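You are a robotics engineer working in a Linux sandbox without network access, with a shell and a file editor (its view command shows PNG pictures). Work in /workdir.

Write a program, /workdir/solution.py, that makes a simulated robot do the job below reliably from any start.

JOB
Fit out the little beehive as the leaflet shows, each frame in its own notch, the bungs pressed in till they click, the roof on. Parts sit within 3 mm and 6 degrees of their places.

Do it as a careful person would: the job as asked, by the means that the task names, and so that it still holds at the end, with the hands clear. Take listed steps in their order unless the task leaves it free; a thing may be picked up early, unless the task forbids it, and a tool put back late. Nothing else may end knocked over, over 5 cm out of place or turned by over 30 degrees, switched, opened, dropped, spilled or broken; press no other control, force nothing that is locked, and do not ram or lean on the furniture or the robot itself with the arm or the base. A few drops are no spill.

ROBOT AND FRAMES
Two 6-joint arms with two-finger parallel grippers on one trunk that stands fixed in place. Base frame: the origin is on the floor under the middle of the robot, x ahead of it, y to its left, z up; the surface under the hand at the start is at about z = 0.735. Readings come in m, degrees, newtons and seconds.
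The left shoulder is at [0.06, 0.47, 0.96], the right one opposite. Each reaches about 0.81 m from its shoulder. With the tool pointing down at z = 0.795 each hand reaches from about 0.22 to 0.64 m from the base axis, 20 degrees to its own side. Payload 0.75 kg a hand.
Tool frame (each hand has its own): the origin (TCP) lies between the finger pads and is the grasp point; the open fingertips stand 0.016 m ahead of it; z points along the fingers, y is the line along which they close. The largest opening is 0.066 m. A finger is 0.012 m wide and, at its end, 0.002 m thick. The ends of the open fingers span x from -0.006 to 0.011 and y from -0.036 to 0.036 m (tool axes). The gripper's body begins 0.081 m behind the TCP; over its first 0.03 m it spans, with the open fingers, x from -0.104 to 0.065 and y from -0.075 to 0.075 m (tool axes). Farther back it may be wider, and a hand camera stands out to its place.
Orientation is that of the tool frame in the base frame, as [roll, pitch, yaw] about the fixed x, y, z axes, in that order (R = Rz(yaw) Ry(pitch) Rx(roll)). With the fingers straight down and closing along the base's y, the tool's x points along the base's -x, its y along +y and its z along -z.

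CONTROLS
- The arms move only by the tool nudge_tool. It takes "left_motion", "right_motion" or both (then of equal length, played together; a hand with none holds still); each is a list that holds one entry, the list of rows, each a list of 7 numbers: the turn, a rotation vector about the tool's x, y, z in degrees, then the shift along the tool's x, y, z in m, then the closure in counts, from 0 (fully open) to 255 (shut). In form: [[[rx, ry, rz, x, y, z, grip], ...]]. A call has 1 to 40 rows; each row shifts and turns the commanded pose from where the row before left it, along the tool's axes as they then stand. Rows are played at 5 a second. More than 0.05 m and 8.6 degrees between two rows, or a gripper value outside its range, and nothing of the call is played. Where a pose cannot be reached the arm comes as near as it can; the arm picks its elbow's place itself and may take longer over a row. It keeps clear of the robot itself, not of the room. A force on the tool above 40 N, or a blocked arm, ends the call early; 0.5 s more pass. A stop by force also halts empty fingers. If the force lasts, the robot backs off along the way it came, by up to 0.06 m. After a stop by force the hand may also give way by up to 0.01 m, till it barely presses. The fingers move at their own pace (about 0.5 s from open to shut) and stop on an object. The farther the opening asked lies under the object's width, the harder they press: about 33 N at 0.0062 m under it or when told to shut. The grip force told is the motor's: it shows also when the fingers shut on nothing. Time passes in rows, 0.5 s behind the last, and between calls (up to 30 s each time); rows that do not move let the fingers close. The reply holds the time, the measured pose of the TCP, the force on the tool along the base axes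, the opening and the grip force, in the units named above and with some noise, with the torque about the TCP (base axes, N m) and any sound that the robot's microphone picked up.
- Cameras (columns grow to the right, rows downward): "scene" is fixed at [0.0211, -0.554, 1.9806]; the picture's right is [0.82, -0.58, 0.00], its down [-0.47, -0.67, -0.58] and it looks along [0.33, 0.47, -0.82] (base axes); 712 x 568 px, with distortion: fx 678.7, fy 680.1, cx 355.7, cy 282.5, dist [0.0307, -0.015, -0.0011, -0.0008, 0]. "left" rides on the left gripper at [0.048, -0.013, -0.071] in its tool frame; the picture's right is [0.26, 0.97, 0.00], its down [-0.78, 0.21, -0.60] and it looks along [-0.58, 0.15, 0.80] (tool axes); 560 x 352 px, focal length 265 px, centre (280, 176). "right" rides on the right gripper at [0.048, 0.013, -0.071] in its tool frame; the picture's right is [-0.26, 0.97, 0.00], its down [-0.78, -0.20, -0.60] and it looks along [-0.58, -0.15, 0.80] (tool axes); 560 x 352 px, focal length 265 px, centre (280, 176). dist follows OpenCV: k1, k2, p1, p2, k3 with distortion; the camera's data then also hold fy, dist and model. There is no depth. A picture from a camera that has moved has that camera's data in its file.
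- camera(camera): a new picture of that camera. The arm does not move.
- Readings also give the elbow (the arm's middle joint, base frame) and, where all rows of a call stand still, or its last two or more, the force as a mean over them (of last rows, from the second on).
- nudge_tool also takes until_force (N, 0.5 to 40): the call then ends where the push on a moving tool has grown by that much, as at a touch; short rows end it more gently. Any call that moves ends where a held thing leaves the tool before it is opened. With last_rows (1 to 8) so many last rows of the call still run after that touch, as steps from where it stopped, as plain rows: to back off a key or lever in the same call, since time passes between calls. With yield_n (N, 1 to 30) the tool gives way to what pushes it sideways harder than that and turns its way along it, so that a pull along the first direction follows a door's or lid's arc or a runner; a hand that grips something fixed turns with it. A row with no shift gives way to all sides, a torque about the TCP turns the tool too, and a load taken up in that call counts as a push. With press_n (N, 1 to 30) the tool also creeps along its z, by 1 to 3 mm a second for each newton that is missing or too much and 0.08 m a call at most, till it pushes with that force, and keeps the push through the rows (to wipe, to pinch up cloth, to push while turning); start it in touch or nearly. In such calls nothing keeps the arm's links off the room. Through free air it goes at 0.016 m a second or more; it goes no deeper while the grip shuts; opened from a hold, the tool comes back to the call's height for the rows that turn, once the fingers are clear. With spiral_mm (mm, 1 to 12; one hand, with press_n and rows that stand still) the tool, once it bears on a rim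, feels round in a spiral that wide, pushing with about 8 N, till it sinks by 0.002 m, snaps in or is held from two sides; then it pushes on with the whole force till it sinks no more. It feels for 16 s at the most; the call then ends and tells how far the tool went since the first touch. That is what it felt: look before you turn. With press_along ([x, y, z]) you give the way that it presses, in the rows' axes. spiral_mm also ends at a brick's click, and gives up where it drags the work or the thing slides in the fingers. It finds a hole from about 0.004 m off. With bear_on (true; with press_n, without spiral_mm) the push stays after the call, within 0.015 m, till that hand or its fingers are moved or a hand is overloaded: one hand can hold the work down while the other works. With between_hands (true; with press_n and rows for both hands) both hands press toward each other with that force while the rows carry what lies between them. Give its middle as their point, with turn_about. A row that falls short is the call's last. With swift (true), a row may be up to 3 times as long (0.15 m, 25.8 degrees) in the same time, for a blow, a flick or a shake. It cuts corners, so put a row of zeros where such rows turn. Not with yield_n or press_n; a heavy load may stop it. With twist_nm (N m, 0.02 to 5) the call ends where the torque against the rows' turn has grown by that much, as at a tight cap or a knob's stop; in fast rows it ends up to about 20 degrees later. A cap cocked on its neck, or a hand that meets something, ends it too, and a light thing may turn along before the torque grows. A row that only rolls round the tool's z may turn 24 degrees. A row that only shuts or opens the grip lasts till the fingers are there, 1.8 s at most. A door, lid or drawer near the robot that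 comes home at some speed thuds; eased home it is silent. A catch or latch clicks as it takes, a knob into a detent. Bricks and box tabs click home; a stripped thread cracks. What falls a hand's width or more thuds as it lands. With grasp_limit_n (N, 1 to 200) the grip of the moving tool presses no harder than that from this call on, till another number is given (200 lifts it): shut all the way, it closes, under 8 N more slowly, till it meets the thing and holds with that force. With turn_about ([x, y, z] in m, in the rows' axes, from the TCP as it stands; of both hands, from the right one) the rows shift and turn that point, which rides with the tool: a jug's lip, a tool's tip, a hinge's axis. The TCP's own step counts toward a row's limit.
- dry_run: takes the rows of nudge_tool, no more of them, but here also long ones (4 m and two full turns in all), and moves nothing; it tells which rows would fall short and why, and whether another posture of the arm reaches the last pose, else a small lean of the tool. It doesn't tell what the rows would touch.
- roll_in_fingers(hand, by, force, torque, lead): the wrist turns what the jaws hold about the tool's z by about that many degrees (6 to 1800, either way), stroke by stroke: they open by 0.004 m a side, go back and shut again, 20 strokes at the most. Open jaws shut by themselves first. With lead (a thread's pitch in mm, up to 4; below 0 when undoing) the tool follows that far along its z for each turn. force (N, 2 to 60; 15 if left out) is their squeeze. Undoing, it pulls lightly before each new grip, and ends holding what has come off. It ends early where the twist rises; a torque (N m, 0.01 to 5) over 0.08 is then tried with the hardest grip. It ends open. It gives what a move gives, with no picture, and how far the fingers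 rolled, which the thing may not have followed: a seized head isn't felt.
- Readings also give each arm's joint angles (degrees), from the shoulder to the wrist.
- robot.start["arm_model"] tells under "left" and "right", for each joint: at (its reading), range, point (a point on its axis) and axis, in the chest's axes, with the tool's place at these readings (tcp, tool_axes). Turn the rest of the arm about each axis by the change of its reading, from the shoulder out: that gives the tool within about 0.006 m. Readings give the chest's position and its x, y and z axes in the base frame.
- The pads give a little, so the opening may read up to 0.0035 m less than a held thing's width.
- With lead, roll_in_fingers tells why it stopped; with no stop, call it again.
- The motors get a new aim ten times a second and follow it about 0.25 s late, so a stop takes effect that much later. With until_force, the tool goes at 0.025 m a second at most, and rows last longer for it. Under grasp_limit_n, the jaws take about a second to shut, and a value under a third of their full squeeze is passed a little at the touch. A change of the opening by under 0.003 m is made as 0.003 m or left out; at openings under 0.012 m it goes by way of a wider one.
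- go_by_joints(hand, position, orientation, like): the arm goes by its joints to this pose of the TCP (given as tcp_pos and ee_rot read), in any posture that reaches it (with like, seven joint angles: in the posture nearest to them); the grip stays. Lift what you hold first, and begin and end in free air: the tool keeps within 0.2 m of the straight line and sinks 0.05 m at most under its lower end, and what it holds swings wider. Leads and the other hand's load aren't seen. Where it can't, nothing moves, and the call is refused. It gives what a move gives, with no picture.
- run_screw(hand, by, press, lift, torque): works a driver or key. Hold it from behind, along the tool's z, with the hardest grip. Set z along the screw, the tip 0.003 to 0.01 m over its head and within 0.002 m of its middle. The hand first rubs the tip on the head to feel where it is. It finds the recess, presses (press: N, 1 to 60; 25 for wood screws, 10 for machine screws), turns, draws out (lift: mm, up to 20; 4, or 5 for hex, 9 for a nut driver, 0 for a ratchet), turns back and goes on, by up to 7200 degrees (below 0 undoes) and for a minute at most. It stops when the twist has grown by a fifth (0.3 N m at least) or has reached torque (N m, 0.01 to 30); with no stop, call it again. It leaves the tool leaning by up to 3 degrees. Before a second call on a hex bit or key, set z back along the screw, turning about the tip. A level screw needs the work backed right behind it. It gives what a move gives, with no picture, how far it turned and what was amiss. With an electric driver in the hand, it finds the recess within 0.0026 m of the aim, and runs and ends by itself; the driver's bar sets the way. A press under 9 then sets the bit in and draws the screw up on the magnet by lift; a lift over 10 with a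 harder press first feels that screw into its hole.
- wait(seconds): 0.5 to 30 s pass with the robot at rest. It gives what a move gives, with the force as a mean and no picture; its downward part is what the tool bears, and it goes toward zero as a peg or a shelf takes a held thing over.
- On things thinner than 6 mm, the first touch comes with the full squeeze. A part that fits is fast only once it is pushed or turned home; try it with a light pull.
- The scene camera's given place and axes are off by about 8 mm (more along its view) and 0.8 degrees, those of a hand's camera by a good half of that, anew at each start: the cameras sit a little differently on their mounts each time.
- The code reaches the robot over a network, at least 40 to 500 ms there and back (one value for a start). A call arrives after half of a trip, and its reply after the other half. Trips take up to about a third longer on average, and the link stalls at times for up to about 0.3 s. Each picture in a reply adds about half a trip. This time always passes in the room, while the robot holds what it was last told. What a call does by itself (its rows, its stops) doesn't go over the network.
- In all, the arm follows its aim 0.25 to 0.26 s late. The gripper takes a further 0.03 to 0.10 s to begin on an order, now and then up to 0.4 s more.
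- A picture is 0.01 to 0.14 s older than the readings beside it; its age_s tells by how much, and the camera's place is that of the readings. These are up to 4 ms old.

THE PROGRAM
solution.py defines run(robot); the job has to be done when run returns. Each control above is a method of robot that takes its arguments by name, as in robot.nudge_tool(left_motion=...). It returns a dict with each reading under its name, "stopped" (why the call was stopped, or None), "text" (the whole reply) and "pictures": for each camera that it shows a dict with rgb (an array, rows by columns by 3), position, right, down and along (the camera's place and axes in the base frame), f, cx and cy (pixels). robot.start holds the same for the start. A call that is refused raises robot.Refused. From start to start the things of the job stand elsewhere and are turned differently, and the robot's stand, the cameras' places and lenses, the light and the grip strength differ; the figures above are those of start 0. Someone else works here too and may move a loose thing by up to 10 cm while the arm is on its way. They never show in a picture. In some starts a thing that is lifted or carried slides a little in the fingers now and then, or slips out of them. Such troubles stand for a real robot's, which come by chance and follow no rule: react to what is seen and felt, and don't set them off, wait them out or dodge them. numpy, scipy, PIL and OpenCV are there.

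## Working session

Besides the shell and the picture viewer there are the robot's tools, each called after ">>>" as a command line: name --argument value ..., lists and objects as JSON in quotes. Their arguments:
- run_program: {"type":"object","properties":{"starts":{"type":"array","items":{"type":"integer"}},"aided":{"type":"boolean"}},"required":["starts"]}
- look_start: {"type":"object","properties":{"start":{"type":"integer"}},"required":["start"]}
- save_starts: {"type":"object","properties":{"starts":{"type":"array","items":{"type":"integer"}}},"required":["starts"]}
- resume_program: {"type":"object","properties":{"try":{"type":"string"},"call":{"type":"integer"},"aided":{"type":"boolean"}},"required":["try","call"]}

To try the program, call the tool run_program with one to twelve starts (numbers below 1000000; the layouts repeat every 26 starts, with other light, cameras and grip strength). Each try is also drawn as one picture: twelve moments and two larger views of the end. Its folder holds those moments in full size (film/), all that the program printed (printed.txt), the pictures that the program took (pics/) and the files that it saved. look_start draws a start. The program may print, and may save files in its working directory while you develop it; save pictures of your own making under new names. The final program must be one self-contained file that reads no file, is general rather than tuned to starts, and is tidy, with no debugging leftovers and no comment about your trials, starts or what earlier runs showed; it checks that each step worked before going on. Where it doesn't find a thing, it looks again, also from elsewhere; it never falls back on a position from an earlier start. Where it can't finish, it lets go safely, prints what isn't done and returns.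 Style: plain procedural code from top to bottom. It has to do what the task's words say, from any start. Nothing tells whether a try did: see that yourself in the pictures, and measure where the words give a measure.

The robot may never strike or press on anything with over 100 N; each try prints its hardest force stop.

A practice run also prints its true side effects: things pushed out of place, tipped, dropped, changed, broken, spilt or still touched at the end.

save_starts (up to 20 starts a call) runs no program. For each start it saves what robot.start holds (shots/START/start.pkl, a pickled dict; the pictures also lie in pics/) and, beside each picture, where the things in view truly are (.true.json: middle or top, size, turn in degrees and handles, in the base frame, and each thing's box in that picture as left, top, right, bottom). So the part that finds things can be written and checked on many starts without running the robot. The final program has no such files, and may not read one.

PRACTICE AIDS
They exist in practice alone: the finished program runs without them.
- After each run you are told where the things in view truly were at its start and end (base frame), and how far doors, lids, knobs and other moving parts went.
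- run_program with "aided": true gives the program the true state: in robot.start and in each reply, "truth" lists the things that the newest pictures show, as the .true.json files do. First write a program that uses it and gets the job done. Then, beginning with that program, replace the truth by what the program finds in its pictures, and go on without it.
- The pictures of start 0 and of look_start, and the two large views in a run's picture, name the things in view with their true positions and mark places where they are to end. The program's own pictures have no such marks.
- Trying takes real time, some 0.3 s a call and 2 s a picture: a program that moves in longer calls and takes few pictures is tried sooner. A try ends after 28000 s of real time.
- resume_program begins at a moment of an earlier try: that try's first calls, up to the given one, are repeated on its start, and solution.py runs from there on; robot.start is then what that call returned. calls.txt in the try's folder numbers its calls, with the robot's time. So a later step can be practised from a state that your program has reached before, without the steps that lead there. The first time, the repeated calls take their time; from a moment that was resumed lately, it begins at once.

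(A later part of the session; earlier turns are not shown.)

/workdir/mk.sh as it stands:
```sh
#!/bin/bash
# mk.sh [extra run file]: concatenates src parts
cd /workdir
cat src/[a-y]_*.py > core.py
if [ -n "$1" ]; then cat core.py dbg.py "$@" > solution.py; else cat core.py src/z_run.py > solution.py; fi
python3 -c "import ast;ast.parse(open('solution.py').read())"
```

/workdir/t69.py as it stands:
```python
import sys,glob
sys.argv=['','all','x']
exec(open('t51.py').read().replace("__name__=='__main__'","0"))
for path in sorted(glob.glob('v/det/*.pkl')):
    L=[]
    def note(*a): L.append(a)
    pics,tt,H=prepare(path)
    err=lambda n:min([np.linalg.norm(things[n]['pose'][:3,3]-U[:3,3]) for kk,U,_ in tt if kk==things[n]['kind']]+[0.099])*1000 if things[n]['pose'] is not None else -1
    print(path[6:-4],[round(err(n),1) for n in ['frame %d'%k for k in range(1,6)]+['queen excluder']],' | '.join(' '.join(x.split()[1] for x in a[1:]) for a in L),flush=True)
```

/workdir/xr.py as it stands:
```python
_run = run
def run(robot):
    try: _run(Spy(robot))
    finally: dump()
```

```bash
cd /workdir && cat src/a_geo.py src/c_vision.py src/d_arm.py
```

```text
"""Fits out the little beehive with two arms, guided by the cameras.

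Every thing of the kit is a set of convex solids whose edges are fitted to the pictures. The hive
serves to calibrate both arms; then each part is found, gripped, measured in the fingers, put in
its place and checked there. Lengths are in m, those of the solids in mm, angles in degrees.
"""
import itertools

import cv2
import numpy as np
from scipy.optimize import linear_sum_assignment, lsq_linear
from scipy.spatial import ConvexHull, KDTree
from scipy.spatial.transform import Rotation

random = np.random.default_rng(1)
X, Y, Z = np.eye(3)


# ---------------------------------------------------------------- poses

def turn(axis, degrees):
    """Rotation matrices about axis 0, 1 or 2."""
    angle = np.radians(degrees)
    i, j = (axis + 1) % 3, (axis + 2) % 3
    R = np.zeros(np.shape(angle) + (3, 3))
    R[..., axis, axis] = 1
    R[..., i, i] = R[..., j, j] = np.cos(angle)
    R[..., j, i], R[..., i, j] = np.sin(angle), -np.sin(angle)
    return R


def pose(R=np.eye(3), p=(0, 0, 0)):
    T = np.zeros(np.broadcast_shapes(R.shape[:-2], np.shape(p)[:-1]) + (4, 4))
    T[..., :3, :3], T[..., :3, 3], T[..., 3, 3] = R, p, 1
    return T


def shift(p):
    return pose(p=p)


def inverse(T):
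    R = np.swapaxes(T[..., :3, :3], -1, -2)
    return pose(R, -(R @ T[..., :3, 3:])[..., 0])


def apply(T, points):
    return np.asarray(points) @ np.swapaxes(T[..., :3, :3], -1, -2) + T[..., None, :3, 3]


def as_pose(step):
    """The pose of a step: a shift and a rotation vector in radians."""
    return pose(Rotation.from_rotvec(step[..., 3:]).as_matrix(), step[..., :3])


def as_step(T):
    return np.concatenate([T[..., :3, 3], Rotation.from_matrix(T[..., :3, :3]).as_rotvec()], -1)


def adjoint(T):
    """Carries a small step in the frame T over into the frame that T is given in."""
    R = T[:3, :3]
    return np.block([[R, np.cross(T[:3, 3], R.T).T], [0 * R, R]])


def spread(mm, degrees):
    """Standard deviations of a step."""
    return np.r_[np.broadcast_to(mm, 3) / 1000, np.radians(np.broadcast_to(degrees, 3))]


def covariance(mm, degrees, frame=np.eye(4)):
    """Covariance of a step whose deviations are given in another frame."""
    root = adjoint(frame) * spread(mm, degrees)
    return root @ root.T


def between(start, end, count):
    """Poses along the straight way from start to end, the start left out."""
    return start @ as_pose(np.linspace(0, 1, count + 1)[1:, None] * as_step(inverse(start) @ end))


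def apart(A, B):
    """Distance and angle between two poses."""
    step = as_step(inverse(A) @ B)
    return np.linalg.norm(step[..., :3], axis=-1), np.degrees(np.linalg.norm(step[..., 3:], axis=-1))


# ---------------------------------------------------------------- fitting shapes to pictures

def project(picture, points):
    """Pixels of points that are given in the camera's frame."""
    depth = np.maximum(points[..., 2], 1e-3)
    x, y = points[..., 0] / depth, points[..., 1] / depth
    if picture.get('dist') is not None:
        k1, k2, p1, p2 = picture['dist'][:4]
        r = np.minimum(x * x + y * y, 1)
        radial = 1 + k1 * r + k2 * r * r
        x, y = x * radial + 2 * p1 * x * y + p2 * (r + 2 * x * x), y * radial + p1 * (r + 2 * y * y) + 2 * p2 * x * y
    return np.stack([picture['f'] * x + picture['cx'], (picture.get('fy') or picture['f']) * y + picture['cy']], -1) - 0.5


def pixel_values(image, pixels, outside):
    column, row = np.moveaxis(np.round(pixels).astype(int), -1, 0)
    height, width = image.shape[:2]
    values = image[np.clip(row, 0, height - 1), np.clip(column, 0, width - 1)]
    values[(column < 2) | (column > width - 3) | (row < 2) | (row > height - 3)] = outside
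    return values


def develop(shot):
    """A picture of the robot with what the fitting needs; 'view' takes points into the camera's frame."""
    axes = Rotation.from_matrix(np.array([shot['right'], shot['down'], shot['along']], float).T).as_matrix()
    return dict(shot, view=inverse(pose(axes, shot['position'])), hidden=np.zeros(shot['rgb'].shape[:2], bool),
                light=cv2.GaussianBlur(shot['rgb'].astype(np.float32) + 30, (0, 0), 0.7),
                hsv=cv2.cvtColor(cv2.GaussianBlur(shot['rgb'].astype(np.float32), (0, 0), 1), cv2.COLOR_RGB2HSV))


def mask_of(picture, solids, T):
    """The pixels that solids at the pose T cover."""
    mask = np.zeros(picture['rgb'].shape[:2], np.uint8)
    for _, corners in solids:
        local = apply(picture['view'] @ T, corners / 1000)
        if local[:, 2].max() > 0.01:
            cv2.fillConvexPoly(mask, cv2.convexHull(np.clip(project(picture, local), -9000, 9000).round().astype(np.int32)), 1)
    return cv2.dilate(mask, np.ones((5, 5), np.uint8)) > 0


def free_share(model, eye, points):
    """How much of each line of sight from eye to the points is free of the model's solids."""
    if len(points) > 3000:
        return np.concatenate([free_share(model, eye, half) for half in np.array_split(points, 2)])
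    planes = model['planes'].astype(np.float32)
    height = (planes[..., :3] @ eye.astype(np.float32) + planes[..., 3])[..., None]
    rise = planes[..., :3] @ (points - eye).T.astype(np.float32)
    crossing = -height / np.where(rise == 0, np.float32(1e-12), rise)
    entry = np.where(rise < 0, crossing, 0).max(1)
    return np.where(entry < np.where(rise >= 0, crossing, 1).min(1), entry, 1).min(0)


def unscreened(eye, points, screens):
    """Which of the points can be seen from eye past the screens (model, pose)."""
    seen = np.ones(len(points), bool)
    for model, T in screens:
        seen[seen] = free_share(model, apply(inverse(T), [eye])[0], apply(inverse(T), points[seen])) == 1
    return seen


def shown(picture, model, T, screens=(), in_view=True):
    """Edge points of the model at the pose T that the camera can see, about three pixels apart."""
    local = picture['view'] @ T
    eye = inverse(local)[:3, 3]
    points = apply(local, model['points'])
    pixels = project(picture, points)
    first, second = (((eye - model['points']) * model[face]).sum(1) > 0 for face in ('first', 'second'))
    good = (points[:, 2] > 0.015) & (~model['smooth'] | (first != second)) & (first | second | ~model['convex'])
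    if in_view:
        good &= ~pixel_values(picture['hidden'], pixels, True)
    index = np.flatnonzero(good)
    size = np.linalg.norm(project(picture, points[index] + model['along'][index] @ local[:3, :3].T) - pixels[index], axis=1)
    index = index[np.diff(np.floor(np.cumsum(np.minimum(size / 3, 1))), prepend=0) > 0]
    lifted = apply(T, model['points'][index] + model['outward'][index])
    index = index[unscreened(inverse(picture['view'])[:3, 3], lifted, [(model, T), *screens])]

    # An edge that shows close behind a nearer one would be mistaken for it.
    pairs = index[KDTree(pixels[index]).query_pairs(4, output_type='ndarray')]
    depth = points[pairs, 2]
    return np.setdiff1d(index, pairs[depth > depth[:, ::-1] * (1 + 12 / picture['f'])])


def edge_offsets(picture, model, T, index, reach):
    """For each edge point: pixels to the nearest edge of the picture, its strength, how a step of T moves the point,
    and the variance of the offset, which counts in that real edges are rounded."""
    local = picture['view'] @ T
    points = apply(local, model['points'][index])
    pixels = project(picture, points)
    tangent = project(picture, points + 0.1 * model['along'][index] @ local[:3, :3].T) - pixels
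    tangent /= np.linalg.norm(tangent, axis=1, keepdims=True) + 1e-12
    normal = np.c_[-tangent[:, 1], tangent[:, 0]]
    slope = np.c_[normal, -(normal * points[:, :2]).sum(1) / points[:, 2]] * (picture['f'] / points[:, 2:]) @ local[:3, :3]
    ticks = np.arange(-reach - 1, reach + 1.01, 0.5)
    line = pixels[:, None] + ticks[:, None] * normal[:, None]
    profile = sum(cv2.remap(picture['light'], (line + side * tangent[:, None]).astype(np.float32), None, cv2.INTER_LINEAR,
                            borderMode=cv2.BORDER_REPLICATE) for side in (-1.2, 0, 1.2))
    contrast = np.linalg.norm((profile[:, 2:] - profile[:, :-2]) / profile.mean(1, keepdims=True), axis=2)
    before, here, after, ticks = contrast[:, :-2], contrast[:, 1:-1], contrast[:, 2:], ticks[2:-2]
    peak = (here >= before) & (here > after) & (here > 0.03) & ~pixel_values(picture['hidden'], line[:, 2:-2], True)
    merit = peak * np.sqrt(np.minimum(here, 0.6)) * np.exp(-0.5 * (ticks / (0.6 * reach)) ** 2)
    best = np.arange(len(index)), merit.argmax(1)
    found = merit[best] > 0
    offset = ticks[best[1]] + 0.25 * (before - after)[best] / np.minimum((before - 2 * here + after)[best], -1e-6)
    return (found * offset, found * np.minimum(here[best] / 0.15, 1), np.c_[slope, np.cross(model['points'][index], slope)],
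            reach ** 2 / 2 + (0.0015 * picture['f'] / points[:, 2]) ** 2)


def refine(views, T, expected, doubt, reaches=(8, 5, 3, 2, 2)):
    """Fits a pose to the edges in views (picture, model, screens), given what was expected and with what covariance."""
    prior = np.linalg.inv(doubt)
    for number, reach in enumerate(reaches):
        if number % 2 == 0:
            indices = [shown(picture, model, T, screens) for picture, model, screens in views]
        found = [edge_offsets(picture, model, T, index, reach) for (picture, model, _), index in zip(views, indices) if len(index)]
        if not found:
            return dict(pose=expected, doubt=doubt, score=0.0, count=0, strain=0.0)
        offset, strength, jacobian, variance = map(np.concatenate, zip(*found))
        away, step = as_step(inverse(expected) @ T), np.zeros(6)
        for scale in (0.5, 0.5, 0.3, 0.3):
            weight = strength / (1 + ((offset - jacobian @ step) / (scale * reach)) ** 2) ** 2 / variance
            information = jacobian.T * weight @ jacobian + prior
            step = np.linalg.solve(information, jacobian.T * weight @ offset - prior @ away)
        T = T @ as_pose(step)
    score = np.mean(strength * np.exp(-0.5 * ((offset - jacobian @ step) / 0.8) ** 2))
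    return dict(pose=T, doubt=np.linalg.inv(information), score=score, count=len(offset), strain=(away + step) @ prior @ (away + step))


def edge_maps(picture, blur):
    """How near each pixel lies to an edge, for each of twelve directions."""
    if ('edges', blur) not in picture:
        across, down = (cv2.Sobel(np.log(picture['light']), -1, *way) / 8 for way in ((1, 0), (0, 1)))
        a, b, c = (across * across).sum(2), (down * down).sum(2), (across * down).sum(2)
        strength, angle = np.clip((np.sqrt(a + b) - 0.02) / 0.1, 0, 1) * ~picture['hidden'], np.arctan2(2 * c, a - b)
        disc = cv2.getStructuringElement(cv2.MORPH_ELLIPSE, (2 * blur + 1, 2 * blur + 1))
        maps = [cv2.GaussianBlur(strength * np.maximum(np.cos(angle - k * np.float32(np.pi / 6)), 0) ** 6, (0, 0), 0.8) for k in range(12)]
        maps = np.dstack([cv2.GaussianBlur(cv2.dilate(one, disc), (0, 0), 0.6 * blur) for one in maps])
        maps[picture['hidden']] = maps[:2] = maps[-2:] = maps[:, :2] = maps[:, -2:] = 0.2
        picture['edges', blur] = (250 * maps).astype(np.uint8)
    return picture['edges', blur]


def rough_scores(picture, model, poses, index, blur):
    """How well these edge points lie on the picture's edges, for many poses."""
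    maps, scores = edge_maps(picture, blur), []
    index = index[::len(index) // 90 + 1]
    for first in range(0, len(poses), 4000):
        local = (picture['view'] @ poses[first:first + 4000]).astype(np.float32)
        pixels = project(picture, apply(local, model['points'][index].astype(np.float32)))
        tangent = project(picture, apply(local, (model['points'] + model['along'])[index].astype(np.float32))) - pixels
        direction = np.round(np.arctan2(tangent[..., 0], -tangent[..., 1]) * (12 / np.pi)).astype(int) % 12
        column, row = (np.clip(pixels[..., k] + 0.5, 0, maps.shape[1 - k] - 1).astype(int) for k in (0, 1))
        scores.append(maps[row, column, direction].sum(1) / 250 / max(len(index), 1))
    return np.concatenate(scores)


def merit(fit):
    return (fit['score'] - 0.3) * fit['count'] - fit['strain'] / 2


def search(views, expected, doubt, tries=3000, keep=5):
    """Like refine, but it first tries many poses that the covariance allows."""
    poses = expected @ as_pose(random.normal(size=(tries, 6)) @ np.linalg.cholesky(doubt).T)
    scores = sum(rough_scores(picture, model, poses, shown(picture, model, expected, screens), 4) for picture, model, screens in views)
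    starts = [expected, *poses[np.argsort(-scores)[:keep]]]
    return max((refine(views, start, expected, doubt, (10, 8, 5, 3, 2, 2)) for start in starts), key=merit)


# ---------------------------------------------------------------- the arms

HANDS = ('left', 'right')
OTHER = {'left': 'right', 'right': 'left'}
SIDE = {'left': -1, 'right': 1}
UPPER_ARM, FOREARM, TOOL = np.array([0.06, 0, 0.2999]), 0.3, 0.19973
STRAIGHT = np.degrees(np.arctan2(UPPER_ARM[0], UPPER_ARM[2]))
LOWEST, HIGHEST = np.array([-175, -104, 15, -175, 8, -175]), np.array([175, 70, 178, 175, 126, 175])
STIFFNESS = np.array([200, 265, 227, 57, 60, 10])
LOADS = {'roof': 2.3, 'crown board': 1.4}
OPEN = 0.066
arms, sounds = {}, []


def shoulder(hand):
    return np.array([0.06, -0.47 * SIDE[hand], 0.96])


def linkage(hand, q):
    """Elbow, wrist and tool pose that an arm without faults has at the joint angles q."""
    q = np.moveaxis(q, -1, 0)
    upper = turn(2, SIDE[hand] * q[0]) @ turn(1, q[1])
    lower = upper @ turn(1, q[2])
    elbow = shoulder(hand) + upper @ UPPER_ARM
    wrist = elbow + FOREARM * lower[..., 2]
    R = lower @ turn(2, SIDE[hand] * q[3]) @ turn(1, q[4]) @ turn(2, SIDE[hand] * q[5])
    return elbow, wrist, pose(R, wrist + TOOL * R[..., 2])


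def tool_pose(hand, q=None):
    """Where the tool truly is when the joints read q, or as they read now."""
    arm = arms[hand]
    return arm['base'] @ linkage(hand, (arm['q'] if q is None else q) + arm['offsets'])[2] @ arm['flange']


def joints_for(hand, T):
    """Joint readings that bring the tool truly to the poses T; a straight elbow means out of reach."""
    arm = arms[hand]
    T = inverse(arm['base']) @ T @ inverse(arm['flange'])
    x, y, z = np.moveaxis(T[..., :3, 3] - TOOL * T[..., :3, 2] - shoulder(hand), -1, 0)
    upper, square = np.linalg.norm(UPPER_ARM), x * x + y * y + z * z
    bend = np.arccos(np.clip((square - upper ** 2 - FOREARM ** 2) / (2 * upper * FOREARM), -1, 1))
    lift = np.arctan2(np.hypot(x, y), z) - np.arctan2(FOREARM * np.sin(bend), upper + FOREARM * np.cos(bend))
    waist = np.arctan2(y, x)
    M = np.swapaxes(turn(2, np.degrees(waist)) @ turn(1, np.degrees(lift + bend)), -1, -2) @ T[..., :3, :3]
    q = np.degrees(np.stack([waist, lift, bend, np.arctan2(M[..., 1, 2], M[..., 0, 2]), np.arccos(np.clip(M[..., 2, 2], -1, 1)),
                             np.arctan2(M[..., 2, 1], -M[..., 2, 0])], -1))
    return q * [SIDE[hand], 1, 1, SIDE[hand], 1, SIDE[hand]] + [0, -STRAIGHT, STRAIGHT, 0, 0, 0] - arm['offsets']


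def joint_room(q):
    """Degrees left to the nearest limit of a joint."""
    return np.minimum(q - LOWEST, HIGHEST - q).min(-1)


def derivative(function, values, size=0.01):
    """Steps in its own frame that the pose function(values) makes for a change of each value."""
    back = inverse(function(values))
    return np.array([as_step(back @ function(values + size * unit)) for unit in np.eye(len(values))]).T / size


def note_pose(hand, read):
    """Sharpens the coarse joint readings with the finer reading of the tool's pose."""
    arm, noise = arms[hand], spread(0.1, 0.05)
    jacobian = derivative(lambda q: linkage(hand, q)[2], arm['q']) / noise[:, None]
    miss = as_step(inverse(linkage(hand, arm['q'])[2]) @ read) / noise
    arm['q'] = arm['q'] + np.linalg.solve(jacobian.T @ jacobian + np.eye(6) / 0.06 ** 2, jacobian.T @ miss)


def read_pose(hand, reply):
    return pose(Rotation.from_euler('xyz', reply[hand + '_ee_rot'], degrees=True).as_matrix(), reply[hand + '_tcp_pos'])


def note_readings(reply):
    sounds.append(str(reply.get('heard')))
    for hand, arm in arms.items():
        arm['q'], arm['width'] = np.delete(reply[hand + '_joint angles'], 2), reply[hand + '_grip_width']
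        arm['force'] = np.array(reply[hand + '_wrist_force'])
        note_pose(hand, read_pose(hand, reply))
    return reply


def lever_of(hand, q):
    T = linkage(hand, q)[2]
    return np.hypot(*(T[:3, 3] - 0.12 * T[:3, 2] - shoulder(hand))[:2])


def lag(hand, q, way):
    """How far the soft joints rest from their command after moving this way (1, -1, or 0 for the middle)."""
    lever, load = lever_of(hand, q), LOADS.get(arms[hand]['held'], 0)
    forward = np.array([-0.1, 1.3 * lever - 0.45, -0.2, -0.15, -0.05, -0.15])
    backward = np.array([0.1, (5.4 + 0.4 * load) * lever - 0.05, 0.75 + 0.1 * load, 0.15, 0.35, 0.15])
    return (forward + backward + way * (forward - backward)) / 2


def grip_counts(width):
    return int(round(255 * (1 - np.clip(width / OPEN, 0, 1))))


def send(robot, hand, commands, **options):
    """Leads the arm's command through these joint angles, a row each, or more where a row would be too long."""
    arm, rows, reached = arms[hand], [], []
    for command in commands:
        start = reached[-1] if reached else arm['command']
        length, angle = apart(linkage(hand, start)[2], linkage(hand, command)[2])
        count = int(max(length / 0.04, angle / 7, np.abs(command - start).max() / 9)) + 1
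        way = np.linspace(start, command, count + 1)
        poses = linkage(hand, way)[2]
        steps = as_step(inverse(poses[:-1]) @ poses[1:])
        rows += np.c_[np.degrees(steps[:, 3:]), steps[:, :3], np.full(count, grip_counts(arm['grip']))].tolist()
        reached += list(way[1:])
    for first in range(0, len(rows), 40):
        reply = note_readings(robot.nudge_tool(**{hand + '_motion': [rows[first:first + 40]]}, **options))
        arm['command'] = reached[:first + 40][-1]
        if reply['stopped']:
            arm['command'] = arm['q'] - lag(hand, arm['q'], 0)
            return False
    return True


def follow(robot, hand, path, touching=False):
    """Moves the joints along a path, taking up their play wherever one of them turns back."""
    arm = arms[hand]
    before = last = arm['q']
    behind, way, commands = before - arm['command'], np.zeros(6), []
    for q in path:
        way = np.where(np.abs(q - last) > 0.02, np.sign(q - last), way)
        needed = np.where(way != 0, lag(hand, q, way), np.clip(behind, lag(hand, q, 1), lag(hand, q, -1)))
        if np.abs(needed - behind).max() > 0.6:
            commands.append(last - behind - 0.9 * (needed - behind))
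        commands.append(q - needed)
        last, behind = q, needed
    done = send(robot, hand, commands)
    if done and not touching:
        behind = arm['q'] - arm['command']
        possible = np.clip(behind, lag(hand, arm['q'], 1), lag(hand, arm['q'], -1))
        moved = (way != 0) & (np.ptp(np.vstack([before, *path[:-1], arm['q']]), axis=0) > 0.1)
        arm['command'] = arm['command'] + 0.8 * (behind - np.where(moved, lag(hand, arm['q'], way), possible))
    return done


def eased(start, end, hand):
    """Joint angles from start to end, slow at both ends."""
    length, angle = apart(tool_pose(hand, start), tool_pose(hand, end))
    count = int(max(length / 0.028, angle / 5, np.abs(end - start).max() / 5.5)) + 2
    return start + (end - start) * (1 - np.cos(np.linspace(0, np.pi, count + 1)[1:, None])) / 2


def straight(hand, start, end, pace):
    """Joint angles that take the tool straight from one pose to another near by."""
    length, angle = apart(start, end)
    return np.clip(joints_for(hand, between(start, end, int(max(length / pace, angle / 3)) + 1)), LOWEST, HIGHEST)


def set_grip(robot, hand, width, **options):
    arms[hand]['grip'] = width
    return send(robot, hand, [arms[hand]['command']], **options)


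def start_arms(robot):
    for hand in HANDS:
        camera = inverse(develop(robot.start['pictures'][hand])['view'] @ read_pose(hand, robot.start))
        arms[hand] = dict(base=np.eye(4), offsets=np.zeros(6), flange=np.eye(4), given_camera=camera, camera=camera,
                          grip=OPEN, held=None)
    note_readings(robot.start)
    for hand, arm in arms.items():
        arm['command'] = arm['q'] - lag(hand, arm['q'], 0)
```

```bash
cd /workdir && cat src/b_models.py; cat t70.py; ./mk.sh xr.py; time python3 t69.py
```

```text
# ---------------------------------------------------------------- shapes of the kit

def box(x0, x1, y0, y1, z0, z1):
    return np.array([[x, y, z] for x in (x0, x1) for y in (y0, y1) for z in (z0, z1)], float)


def bevelled(x0, x1, y0, y1, z0, z1, by):
    return np.vstack([box(x0, x1, y0, y1, z0, z1 - by), box(x0 + by, x1 - by, y0 + by, y1 - by, z0, z1)])


def rounded(x0, x1, y0, y1, z0, z1, by):
    return np.vstack([box(x0, x1, y0 + by, y1 - by, z0 + by, z1 - by), box(x0 + by, x1 - by, y0, y1, z0 + by, z1 - by),
                      box(x0 + by, x1 - by, y0 + by, y1 - by, z0, z1)])


def ring(x, y, z, radius, count=24):
    angle = np.arange(count) * 2 * np.pi / count
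    return np.c_[x + radius * np.cos(angle), y + radius * np.sin(angle), np.full(count, z)]


def turned(x, y, profile, count=24):
    return np.vstack([ring(x, y, z, radius, count) for z, radius in profile])


def mirrored(axis, *solids):
    flip = 1 - 2 * np.eye(3)[axis]
    return list(solids) + [(stuff, corners * flip) for stuff, corners in solids]


NOTCHES = [(97, 19.1), (63, 19.1), (29, 19.1), (-5, 19.1), (-39, 19.1), (-66, 11.1), (-95, 15.1)]


def hive_solids():
    """The hive: x leads from its entrance to its back, z up from its feet."""
    solids = [('teal', box(-66, 66, -127, 127, 13.6, 23.4)), ('teal', rounded(-85, -60, -40.2, 40.2, 12, 21.8, 2)),
              ('black', box(-66.3, -66, -20, 20, 21.8, 33.8))]
    solids += mirrored(0, ('teal', box(59.9, 66, -114.9, 114.9, 23.4, 116.1)),
                       ('wood', box(49.8, 59.9, -114.9, 114.9, 23.4, 98.9)))
    solids += mirrored(1, ('teal', box(-66, 66, 114.9, 127, 23.4, 116.1)),
                       ('metal', box(-81.6, -66, 25.8, 31, 21.8, 39.8)),
                       ('metal', box(-81.6, -79.1, 18, 25.8, 21.8, 39.8)),
                       ('wood', rounded(-124.2, -60, 19.9, 36.2, 2, 11.8, 2)),
                       ('peg', turned(-101, 28, [(11.8, 2.9), (23.8, 2.9), (24.9, 2)], 12)),
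                       *mirrored(0, ('wood', box(48, 62.5, 100.5, 116.8, 0, 13.6))))
    edges = [114.9] + [y + side * width / 2 for y, width in NOTCHES for side in (1, -1)] + [-114.9]
    for high, low in zip(edges[::2], edges[1::2]):
        crest = box(49.8, 59.9, low + (low > -114), high - (high < 114), 115, 117)
        solids += mirrored(0, ('wood', np.vstack([box(49.8, 59.9, low, high, 98.9, 115), crest])))
    return solids


def frame_solids(bar, comb):
    return [(bar, box(-59, 59, -9, 9, 71, 82)), ('comb', box(-39, 39, -comb, comb, 7, 71)),
            ('wood', box(-39, 39, -8, 8, 0, 7))] + mirrored(0, ('wood', box(39, 45.5, -8, 8, 0, 71)))


def holder_solids(x, y, height):
    return (mirrored(1, ('holder', box(-x, x, y - 3.3, y, 0, height)))
            + mirrored(0, ('holder', box(x - 3.3, x, 3.3 - y, y - 3.3, 0, height))))


def finger_solids(width):
    """The fingers in the tool's frame: a wedge, a bulge and a base each."""
    wedge = np.array([[8, 0.36, 16.2], [-1.55, 0.1, 15.6], [8, 1.85, 16.2], [-1.55, 1.6, 15.6],
                      [21, 7, -47], [-27.5, 7.2, -57], [21, 28.8, -47], [-27.5, 33, -57]])
    bulge = turned(14.5, -51.4, [(7.8, 12.9), (25, 12.9)], 16)[:, [0, 2, 1]]
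    aside = Y * width * 500
    return mirrored(1, ('wedge', wedge + aside), ('bulge', bulge + aside), ('base', box(-25, 24, 8, 25, -68, -54) + aside))


HAND_BODY = [('rail', box(-27, 30, -75, 75, -111, -81)), ('motor', box(-30, 30, -25, 25, -215, -111)),
             ('bracket', box(-65, -30, -14, 14, -135, -112)), ('camera', box(30, 65, -25, 25, -90, -62)),
             ('block', apply(pose(turn(1, 25), [-82.5, 0, -104.6]), box(-22, 22, -22, 22, -30, 0)))]
SOLIDS = {
    'hive': hive_solids(),
    'block': [('red', box(-6, 6, -25, 25, 8, 30)), ('red', bevelled(-6, 6, -13, 13, 30, 44, 1))]
    + mirrored(1, ('red', box(-6, 6, 6, 25, 0, 8))),
    'landing': [('yellow', box(-19.5, 19.5, -40, 40, 0, 7.6)), ('yellow', bevelled(-19.5, -9.5, -18, 18, 7.6, 19.6, 1))],
    'honey': frame_solids('yellow', 8),
    'brood': frame_solids('brown', 8),
    'foundation': frame_solids('white', 1.5),
    'excluder': [('metal', box(-59, 59, -5, 5, 76.5, 87)), ('metal', box(-42.3, 42.3, -3, 3, 0, 8))]
    + mirrored(0, ('metal', box(42.3, 48.2, -3, 3, 0, 76.5))),
    'feeder': [('green', box(-59, 59, -7, 7, 73.3, 84))] + mirrored(1, ('green', box(-47, 47, 14, 17.1, 0, 72.8)))
    + mirrored(0, ('green', box(44, 47, -14, 14, 0, 72.8))) + [('green', box(-44, 44, -14, 14, 0, 3.2))],
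    'crown': [('wood', box(-66, 66, -127, 127, 3.9, 10.6)), ('wood', box(-57.6, 57.6, -7, 7, 10.6, 27.8))]
    + mirrored(0, ('wood', box(57.6, 66, -127, 127, 10.6, 30)))
    + mirrored(1, ('wood', box(-57.6, 57.6, 118.4, 127, 10.6, 30)), ('wood', box(-47.5, 47.5, 94, 113, 0, 3.9))),
    'bung': [('black', turned(0, 0, [(7, 14), (20.8, 14), (22, 12.8)])), ('cork', turned(0, 0, [(0, 7.5), (1.5, 9), (7, 9)]))],
    'roof': [('teal', bevelled(-8, 8, -45, 45, 38.8, 58.7, 1.5)), ('tin', box(-75.8, 75.8, -136.8, 136.8, 32.7, 38.8)),
             ('teal', box(-75, 75, -136, 136, 0, 32.7))],
    'frame holder': holder_solids(50, 12.8, 12),
    'excluder holder': holder_solids(51.6, 6.6, 10),
    'board': [('grey', box(-175, 155, -440, 440, -9, 0))],
    'table': [('wood', box(-2000, 2000, -2000, 2000, -500, -9))],
    'stand': [('black', box(-500, 180, -650, 650, 0, 840))] + mirrored(1, ('black', box(-20, 140, 390, 550, 840, 1010))),
    'leaflet': [('paper', box(0, 150, -235, 235, 0, 305))],
    'clutter': [('any', box(-400, 300, -700, 700, 0, 95))],
}
HOLES = {'landing': [ring(4, y, 7.6, 3.55, 16) for y in (-28, 28)], 'crown': [ring(0, y, 10.6, 9.4) for y in (-69.5, 69.5)]}


def build_model(solids, holes=(), gap=2.0):
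    """Points along those edges of the solids that can show, and the solids' bounding planes."""
    planes, edges = [], [(a, b, Z, Z, -1) for hole in holes for a, b in zip(hole, np.roll(hole, 1, 0))]
    for number, (_, corners) in enumerate(solids):
        hull = ConvexHull(corners)
        faces = hull.equations
        planes.append(faces[np.unique(faces.round(4) + 0.0, axis=0, return_index=True)[1]])
        for face, neighbours in enumerate(hull.neighbors):
            for corner, other in enumerate(neighbours):
                if other > face and faces[face, :3] @ faces[other, :3] < 0.9999:
                    ends = corners[np.delete(hull.simplices[face], corner)]
                    edges.append((*ends, faces[face, :3], faces[other, :3], number))
    start, end, first, second, solid = map(np.array, zip(*edges))
    length = np.linalg.norm(end - start, axis=1)
    count = np.maximum(1, np.round(length / gap)).astype(int)
    edge = np.repeat(np.arange(len(edges)), count)
    points = start[edge] + (end - start)[edge] * np.concatenate([(np.arange(n) + 0.5) / n for n in count])[:, None]
    first, second, solid = first[edge], second[edge], solid[edge]
    most = max(map(len, planes))
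    planes = np.array([np.resize(faces, (most, 4)) for faces in planes])

    # An edge is gone where a solid of the same stuff continues one of its faces, or where it is buried.
    ways = np.array([first - second, second - first, first + second])
    inside = np.array([(planes[..., :3] @ (points + 0.2 * way).T + planes[..., 3:]).max(1) < 0 for way in ways])
    inside &= np.arange(len(solids))[:, None] != solid
    beside = np.where(inside.any(1), inside.argmax(1), -1)
    filled = (beside >= 0).sum(0)
    stuff = np.array([name for name, _ in solids] + ['hole'])
    keep = (solid < 0) | (filled % 2 == 0) | ((filled == 1) & (stuff[beside[:2].max(0)] != stuff[solid]))
    outward = ways[np.where(beside[2] < 0, 2, np.where(beside[0] < 0, 0, 1)), np.arange(len(points))]
    samples = dict(points=points / 1000, along=((end - start) / count[:, None])[edge] / 1000, outward=outward / 4000,
                   first=first, second=second, stuff=stuff[solid], convex=(filled == 0) & (solid >= 0),
                   smooth=(solid >= 0) & ((first * second).sum(1) > 0.85))
    boxes = np.array([[corners.min(0), corners.max(0)] for _, corners in solids]) / 1000
    return dict({key: value[keep] for key, value in samples.items()}, planes=planes * [1, 1, 1, 0.001], boxes=boxes,
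                outline=box(*np.c_[boxes[:, 0].min(0), boxes[:, 1].max(0)].ravel()))


def surface_points(solids, gap):
    """The solids' corners, and points on their faces about gap apart."""
    points = []
    for _, corners in solids:
        triangles = corners[ConvexHull(corners).simplices]
        count = int(2 * np.ptp(corners, axis=0).max() / gap) + 1
        shares = np.array([(i, j, count - i - j) for i in range(count + 1) for j in range(count + 1 - i)]) / count
        dense = np.vstack([corners, *(shares @ triangles)])
        points += [corners[::len(corners) // 12 + 1], dense[np.unique(np.round(dense / gap), axis=0, return_index=True)[1]]]
    return np.unique(np.vstack(points), axis=0) / 1000


MODELS = {kind: build_model(solids, HOLES.get(kind, ()), 2.0 if kind not in ('table', 'stand', 'clutter') else 200)
          for kind, solids in SOLIDS.items()}


import sys,glob
sys.argv=['','all','x']
exec(open('t51.py').read().replace("__name__=='__main__'","0"))
A=[]
for path in sorted(glob.glob('v/det/*.pkl')):
    D=load(path); pictures=[p for p in D['pics'] if p['camera']=='left']
    for n in list(things):
        if n not in ('hive','board','table','clutter','leaflet','stand'): del things[n]
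    for h in HANDS: arms[h]['held']=None
    Ts=[things['board']['pose']@shift([0.078,y,0]) for y in 0.187+0.052*np.arange(5)]; row=[]
    for T in Ts:
        blinds=screens()+[(MODELS['honey'],U) for U in Ts if U is not T]; r=[]
        for pts in (core_of('honey',T), apply(T,np.array(list(itertools.product((-0.02,0,0.02),(0,),(0.035,0.045,0.055)))))):
            b=blinds+([(build_model(SOLIDS['honey'][:1]),T)] if len(pts)<20 else [])
            v=np.vstack([pixel_values(p['rgb'].astype(float),project(p,apply(p['view'],pts)),0)[in_sight(p,pts)&unscreened(inverse(p['view'])[:3,3],pts,b)] for p in pictures])
            r+=list(v.mean(0)) if len(v) else [0,0,0]
        row.append(r)
    A.append(row)
A=np.array(A); np.save('v/cols.npy',A); np.set_printoptions(precision=0)
print(A.mean(0)); print(A.std(0))
kinds=[0,0,1,1,2]
for sl in (slice(0,3),slice(0,6)):
    typ=np.array([A[:,:2,sl].mean((0,1)),A[:,2:4,sl].mean((0,1)),A[:,4,sl].mean(0)]); M=[]
    for a in A:
        C=((a[:,None,sl]-typ)**2).sum(-1); costs=sorted((sum(C[i,k] for i,k in enumerate(p)),p) for p in set(itertools.permutations(kinds)))
        right=[c for c,p in costs if list(p)==kinds][0]; M.append(min(c for c,p in costs if list(p)!=kinds)-right)
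    print(np.sort(M))
019_start0 [np.float64(1.3), np.float64(1.3), np.float64(0.8), np.float64(1.4), np.float64(1.7), np.float64(1.1)] 0.00 1.00 0.00 | 0.00 0.98 0.00 | 1.00 0.00 0.00 | 0.83 0.00 0.00 | 0.00 0.72 0.20 | 1.00
019_start1 [np.float64(1.6), np.float64(0.6), np.float64(0.5), np.float64(0.2), np.float64(0.5), np.float64(1.3)] 0.00 1.00 0.00 | 0.00 1.00 0.00 | 1.00 0.00 0.00 | 1.00 0.00 0.00 | 0.00 0.00 1.00 | 1.00
019_start10 [np.float64(0.7), np.float64(0.8), np.float64(1.8), np.float64(1.1), np.float64(1.2), np.float64(1.3)] 0.00 1.00 0.00 | 0.00 1.00 0.00 | 1.00 0.00 0.00 | 1.00 0.00 0.00 | 0.00 0.00 1.00 | 1.00
019_start13 [np.float64(2.0), np.float64(1.0), np.float64(2.1), np.float64(0.9), np.float64(2.2), np.float64(1.4)] 0.00 1.00 0.00 | 0.00 1.00 0.00 | 1.00 0.00 0.00 | 1.00 0.00 0.00 | 0.00 0.00 0.81 | 0.94
019_start14 [np.float64(0.6), np.float64(0.4), np.float64(0.6), np.float64(0.1), np.float64(0.5), np.float64(1.6)] 0.00 1.00 0.00 | 0.00 1.00 0.00 | 1.00 0.00 0.00 | 1.00 0.00 0.00 | 0.00 0.00 1.00 | 0.98
019_start17 [np.float64(0.4), np.float64(0.9), np.float64(0.5), np.float64(0.4), np.float64(0.7), np.float64(0.7)] 0.00 1.00 0.00 | 0.00 1.00 0.00 | 1.00 0.00 0.00 | 1.00 0.00 0.00 | 0.00 0.16 0.75 | 1.00
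019_start20 [np.float64(1.5), np.float64(1.0), np.float64(0.2), np.float64(0.5), np.float64(1.5), np.float64(1.3)] 0.00 0.89 0.00 | 0.00 0.76 0.00 | 0.94 0.00 0.00 | 0.94 0.00 0.00 | 0.00 0.00 1.00 | 1.00
019_start21 [np.float64(1.0), np.float64(0.8), np.float64(0.8), np.float64(0.4), np.float64(0.9), np.float64(1.6)] 0.00 1.00 0.00 | 0.00 1.00 0.00 | 1.00 0.00 0.00 | 1.00 0.00 0.00 | 0.00 0.02 0.64 | 1.00
019_start23 [np.float64(0.3), np.float64(0.9), np.float64(0.4), np.float64(0.0), np.float64(0.4), np.float64(1.2)] 0.00 1.00 0.00 | 0.00 0.98 0.00 | 0.98 0.00 0.00 | 0.94 0.00 0.00 | 0.00 0.54 0.37 | 1.00
019_start3 [np.float64(0.6), np.float64(0.5), np.float64(0.2), np.float64(0.4), np.float64(0.1), np.float64(1.0)] 0.00 0.93 0.00 | 0.00 0.96 0.00 | 1.00 0.00 0.00 | 1.00 0.00 0.00 | 0.00 0.00 1.00 | 1.00
019_start5 [np.float64(0.8), np.float64(0.9), 99.0, np.float64(0.4), np.float64(0.6), np.float64(0.8)] 0.00 1.00 0.00 | 0.00 0.98 0.00 | 1.00 0.00 0.00 | 1.00 0.00 0.00 | 0.00 0.00 1.00 | 1.00
019_start8 [np.float64(0.8), np.float64(0.6), np.float64(0.9), np.float64(0.4), np.float64(1.0), np.float64(1.0)] 0.00 0.97 0.00 | 0.00 0.96 0.00 | 1.00 0.00 0.00 | 1.00 0.00 0.00 | 0.00 0.00 1.00 | 1.00
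032_start2 [np.float64(3.3), np.float64(2.7), np.float64(4.1), np.float64(2.7), np.float64(3.3), np.float64(1.4)] 0.00 1.00 0.00 | 0.00 0.90 0.00 | 0.99 0.00 0.00 | 1.00 0.00 0.00 | 0.00 0.00 1.00 | 0.92
032_start3 [np.float64(0.7), np.float64(0.6), np.float64(1.9), np.float64(0.5), np.float64(0.3), np.float64(0.7)] 0.00 0.98 0.00 | 0.00 0.99 0.00 | 1.00 0.00 0.00 | 1.00 0.00 0.00 | 0.00 0.00 1.00 | 1.00
032_start4 [np.float64(0.4), np.float64(1.1), np.float64(0.9), np.float64(1.1), np.float64(0.2), np.float64(1.2)] 0.00 0.42 0.28 | 0.00 0.43 0.27 | 0.96 0.00 0.00 | 1.00 0.00 0.00 | 0.00 0.00 1.00 | 0.96
032_start7 [np.float64(0.6), np.float64(0.8), np.float64(0.7), np.float64(0.7), np.float64(0.6), np.float64(0.7)] 0.00 1.00 0.00 | 0.00 0.99 0.00 | 1.00 0.00 0.00 | 1.00 0.00 0.00 | 0.00 0.00 1.00 | 0.94
032_start9 [np.float64(2.2), np.float64(1.2), np.float64(2.1), np.float64(1.5), np.float64(2.8), np.float64(1.5)] 0.00 0.97 0.00 | 0.00 0.94 0.00 | 1.00 0.00 0.00 | 1.00 0.00 0.00 | 0.00 0.00 1.00 | 0.98
033_start0 [np.float64(1.9), np.float64(1.5), np.float64(2.4), np.float64(2.0), np.float64(2.4), np.float64(1.2)] 0.00 1.00 0.00 | 0.00 1.00 0.00 | 1.00 0.00 0.00 | 1.00 0.00 0.00 | 0.00 0.26 0.71 | 1.00
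033_start1 [np.float64(1.3), np.float64(0.5), np.float64(0.7), np.float64(0.8), np.float64(0.5), np.float64(1.6)] 0.00 1.00 0.00 | 0.00 1.00 0.00 | 1.00 0.00 0.00 | 1.00 0.00 0.00 | 0.00 0.13 0.81 | 0.96
033_start2 [np.float64(3.2), np.float64(2.7), np.float64(3.9), np.float64(2.7), np.float64(3.4), np.float64(1.6)] 0.00 1.00 0.00 | 0.00 0.90 0.00 | 1.00 0.00 0.00 | 1.00 0.00 0.00 | 0.00 0.00 1.00 | 0.92
033_start3 [np.float64(0.3), np.float64(0.8), np.float64(0.3), np.float64(0.5), np.float64(0.4), np.float64(0.9)] 0.00 0.92 0.00 | 0.00 0.92 0.00 | 1.00 0.00 0.00 | 1.00 0.00 0.00 | 0.00 0.00 1.00 | 1.00
033_start9 [np.float64(1.5), np.float64(2.3), np.float64(1.5), np.float64(1.4), np.float64(1.7), np.float64(1.3)] 0.00 0.98 0.00 | 0.00 0.94 0.01 | 1.00 0.00 0.00 | 1.00 0.00 0.00 | 0.00 0.00 1.00 | 1.00
037_start10 [np.float64(1.1), np.float64(1.0), np.float64(1.7), np.float64(0.7), np.float64(1.1), np.float64(1.4)] 0.12 0.73 0.00 | 0.02 0.83 0.00 | 0.99 0.00 0.00 | 0.99 0.00 0.00 | 0.00 0.00 1.00 | 0.97
037_start13 [np.float64(1.7), np.float64(1.2), np.float64(3.1), np.float64(1.0), np.float64(1.9), np.float64(0.9)] 0.00 0.94 0.02 | 0.03 0.93 0.00 | 0.95 0.00 0.00 | 0.96 0.00 0.00 | 0.00 0.00 0.96 | 0.82
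037_start14 [np.float64(1.1), np.float64(0.9), np.float64(0.4), np.float64(0.8), np.float64(0.9), np.float64(1.3)] 0.00 1.00 0.00 | 0.00 1.00 0.00 | 1.00 0.00 0.00 | 1.00 0.00 0.00 | 0.00 0.00 1.00 | 0.81
037_start20 [np.float64(0.8), np.float64(0.7), np.float64(0.5), np.float64(0.7), np.float64(1.1), np.float64(1.3)] 0.00 0.89 0.00 | 0.00 0.84 0.00 | 0.97 0.00 0.00 | 1.00 0.00 0.00 | 0.00 0.00 1.00 | 0.90
037_start21 [np.float64(1.6), np.float64(1.2), np.float64(1.7), np.float64(1.1), np.float64(2.0), np.float64(1.2)] 0.00 0.96 0.00 | 0.01 0.96 0.00 | 1.00 0.00 0.00 | 1.00 0.00 0.00 | 0.00 0.00 0.99 | 0.94
037_start23 [np.float64(1.1), np.float64(0.2), np.float64(1.3), np.float64(0.4), np.float64(1.2), np.float64(1.5)] 0.15 0.82 0.00 | 0.25 0.73 0.00 | 0.92 0.06 0.00 | 0.51 0.11 0.38 | 0.00 0.71 0.27 | 0.94
037_start6 [np.float64(0.6), np.float64(0.7), np.float64(1.3), np.float64(0.7), np.float64(0.8), np.float64(1.1)] 0.00 0.98 0.00 | 0.03 0.95 0.00 | 1.00 0.00 0.00 | 1.00 0.00 0.00 | 0.00 0.00 1.00 | 1.00
037_start8 [np.float64(0.6), np.float64(1.3), np.float64(1.2), np.float64(0.4), np.float64(0.3), np.float64(1.1)] 0.15 0.81 0.00 | 0.21 0.54 0.00 | 0.87 0.00 0.00 | 1.00 0.00 0.00 | 0.25 0.00 0.65 | 1.00
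040_start30 [np.float64(1.2), np.float64(0.5), np.float64(1.9), np.float64(0.3), np.float64(1.7), np.float64(1.1)] 0.00 1.00 0.00 | 0.00 1.00 0.00 | 1.00 0.00 0.00 | 1.00 0.00 0.00 | 0.00 0.00 1.00 | 0.76
040_start31 [np.float64(0.3), np.float64(0.5), 99.0, np.float64(0.3), np.float64(0.7), np.float64(1.0)] 0.08 0.88 0.00 | 0.11 0.83 0.00 | 0.96 0.00 0.00 | 0.90 0.00 0.08 | 0.00 0.00 0.92 | 1.00
040_start33 [np.float64(0.6), np.float64(0.2), np.float64(0.4), np.float64(0.3), np.float64(0.9), np.float64(1.1)] 0.00 1.00 0.00 | 0.00 1.00 0.00 | 1.00 0.00 0.00 | 1.00 0.00 0.00 | 0.00 0.00 1.00 | 0.83
040_start34 [np.float64(1.0), np.float64(0.3), np.float64(0.2), np.float64(0.4), np.float64(0.5), np.float64(0.9)] 0.02 0.76 0.00 | 0.01 0.89 0.00 | 0.99 0.00 0.00 | 0.98 0.00 0.00 | 0.00 0.00 1.00 | 0.97
040_start37 [np.float64(1.2), np.float64(0.7), np.float64(0.7), np.float64(0.4), np.float64(1.2), np.float64(0.6)] 0.00 1.00 0.00 | 0.00 0.99 0.00 | 1.00 0.00 0.00 | 0.99 0.00 0.00 | 0.00 0.07 0.80 | 0.90
040_start38 [np.float64(0.7), np.float64(0.9), np.float64(0.7), np.float64(0.9), np.float64(1.3), np.float64(1.7)] 0.31 0.48 0.00 | 0.19 0.57 0.00 | 0.99 0.00 0.00 | 1.00 0.00 0.00 | 0.00 0.00 0.93 | 1.00
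040_start40 [np.float64(0.4), np.float64(0.4), np.float64(0.4), np.float64(0.4), np.float64(0.7), np.float64(0.7)] 0.00 1.00 0.00 | 0.00 1.00 0.00 | 0.95 0.00 0.00 | 1.00 0.00 0.00 | 0.00 0.00 1.00 | 1.00
040_start41 [np.float64(2.3), np.float64(2.0), np.float64(3.1), np.float64(1.7), np.float64(1.9), np.float64(1.1)] 0.16 0.69 0.00 | 0.17 0.65 0.00 | 0.97 0.00 0.00 | 0.93 0.00 0.00 | 0.02 0.00 0.93 | 1.00
040_start42 [np.float64(0.9), np.float64(1.2), np.float64(0.5), np.float64(0.5), np.float64(1.1), np.float64(1.5)] 0.00 0.94 0.00 | 0.00 0.96 0.00 | 1.00 0.00 0.00 | 0.90 0.00 0.00 | 0.00 0.08 0.76 | 0.85
040_start43 [np.float64(1.4), np.float64(0.8), np.float64(1.9), np.float64(0.6), np.float64(0.9), np.float64(0.8)] 0.28 0.63 0.00 | 0.19 0.79 0.00 | 0.78 0.10 0.00 | 0.70 0.11 0.14 | 0.00 0.25 0.67 | 1.00
040_start44 [np.float64(2.1), np.float64(1.0), np.float64(2.4), np.float64(1.0), np.float64(1.8), np.float64(0.8)] 0.00 1.00 0.00 | 0.00 1.00 0.00 | 1.00 0.00 0.00 | 1.00 0.00 0.00 | 0.00 0.00 1.00 | 1.00
040_start53 [np.float64(1.0), np.float64(0.9), np.float64(0.8), np.float64(1.2), np.float64(1.4), np.float64(1.0)] 0.01 0.94 0.00 | 0.04 0.92 0.00 | 0.99 0.00 0.00 | 0.97 0.00 0.00 | 0.00 0.00 1.00 | 0.91
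real	0m42.515s
user	0m37.726s
sys	0m0.571s
```

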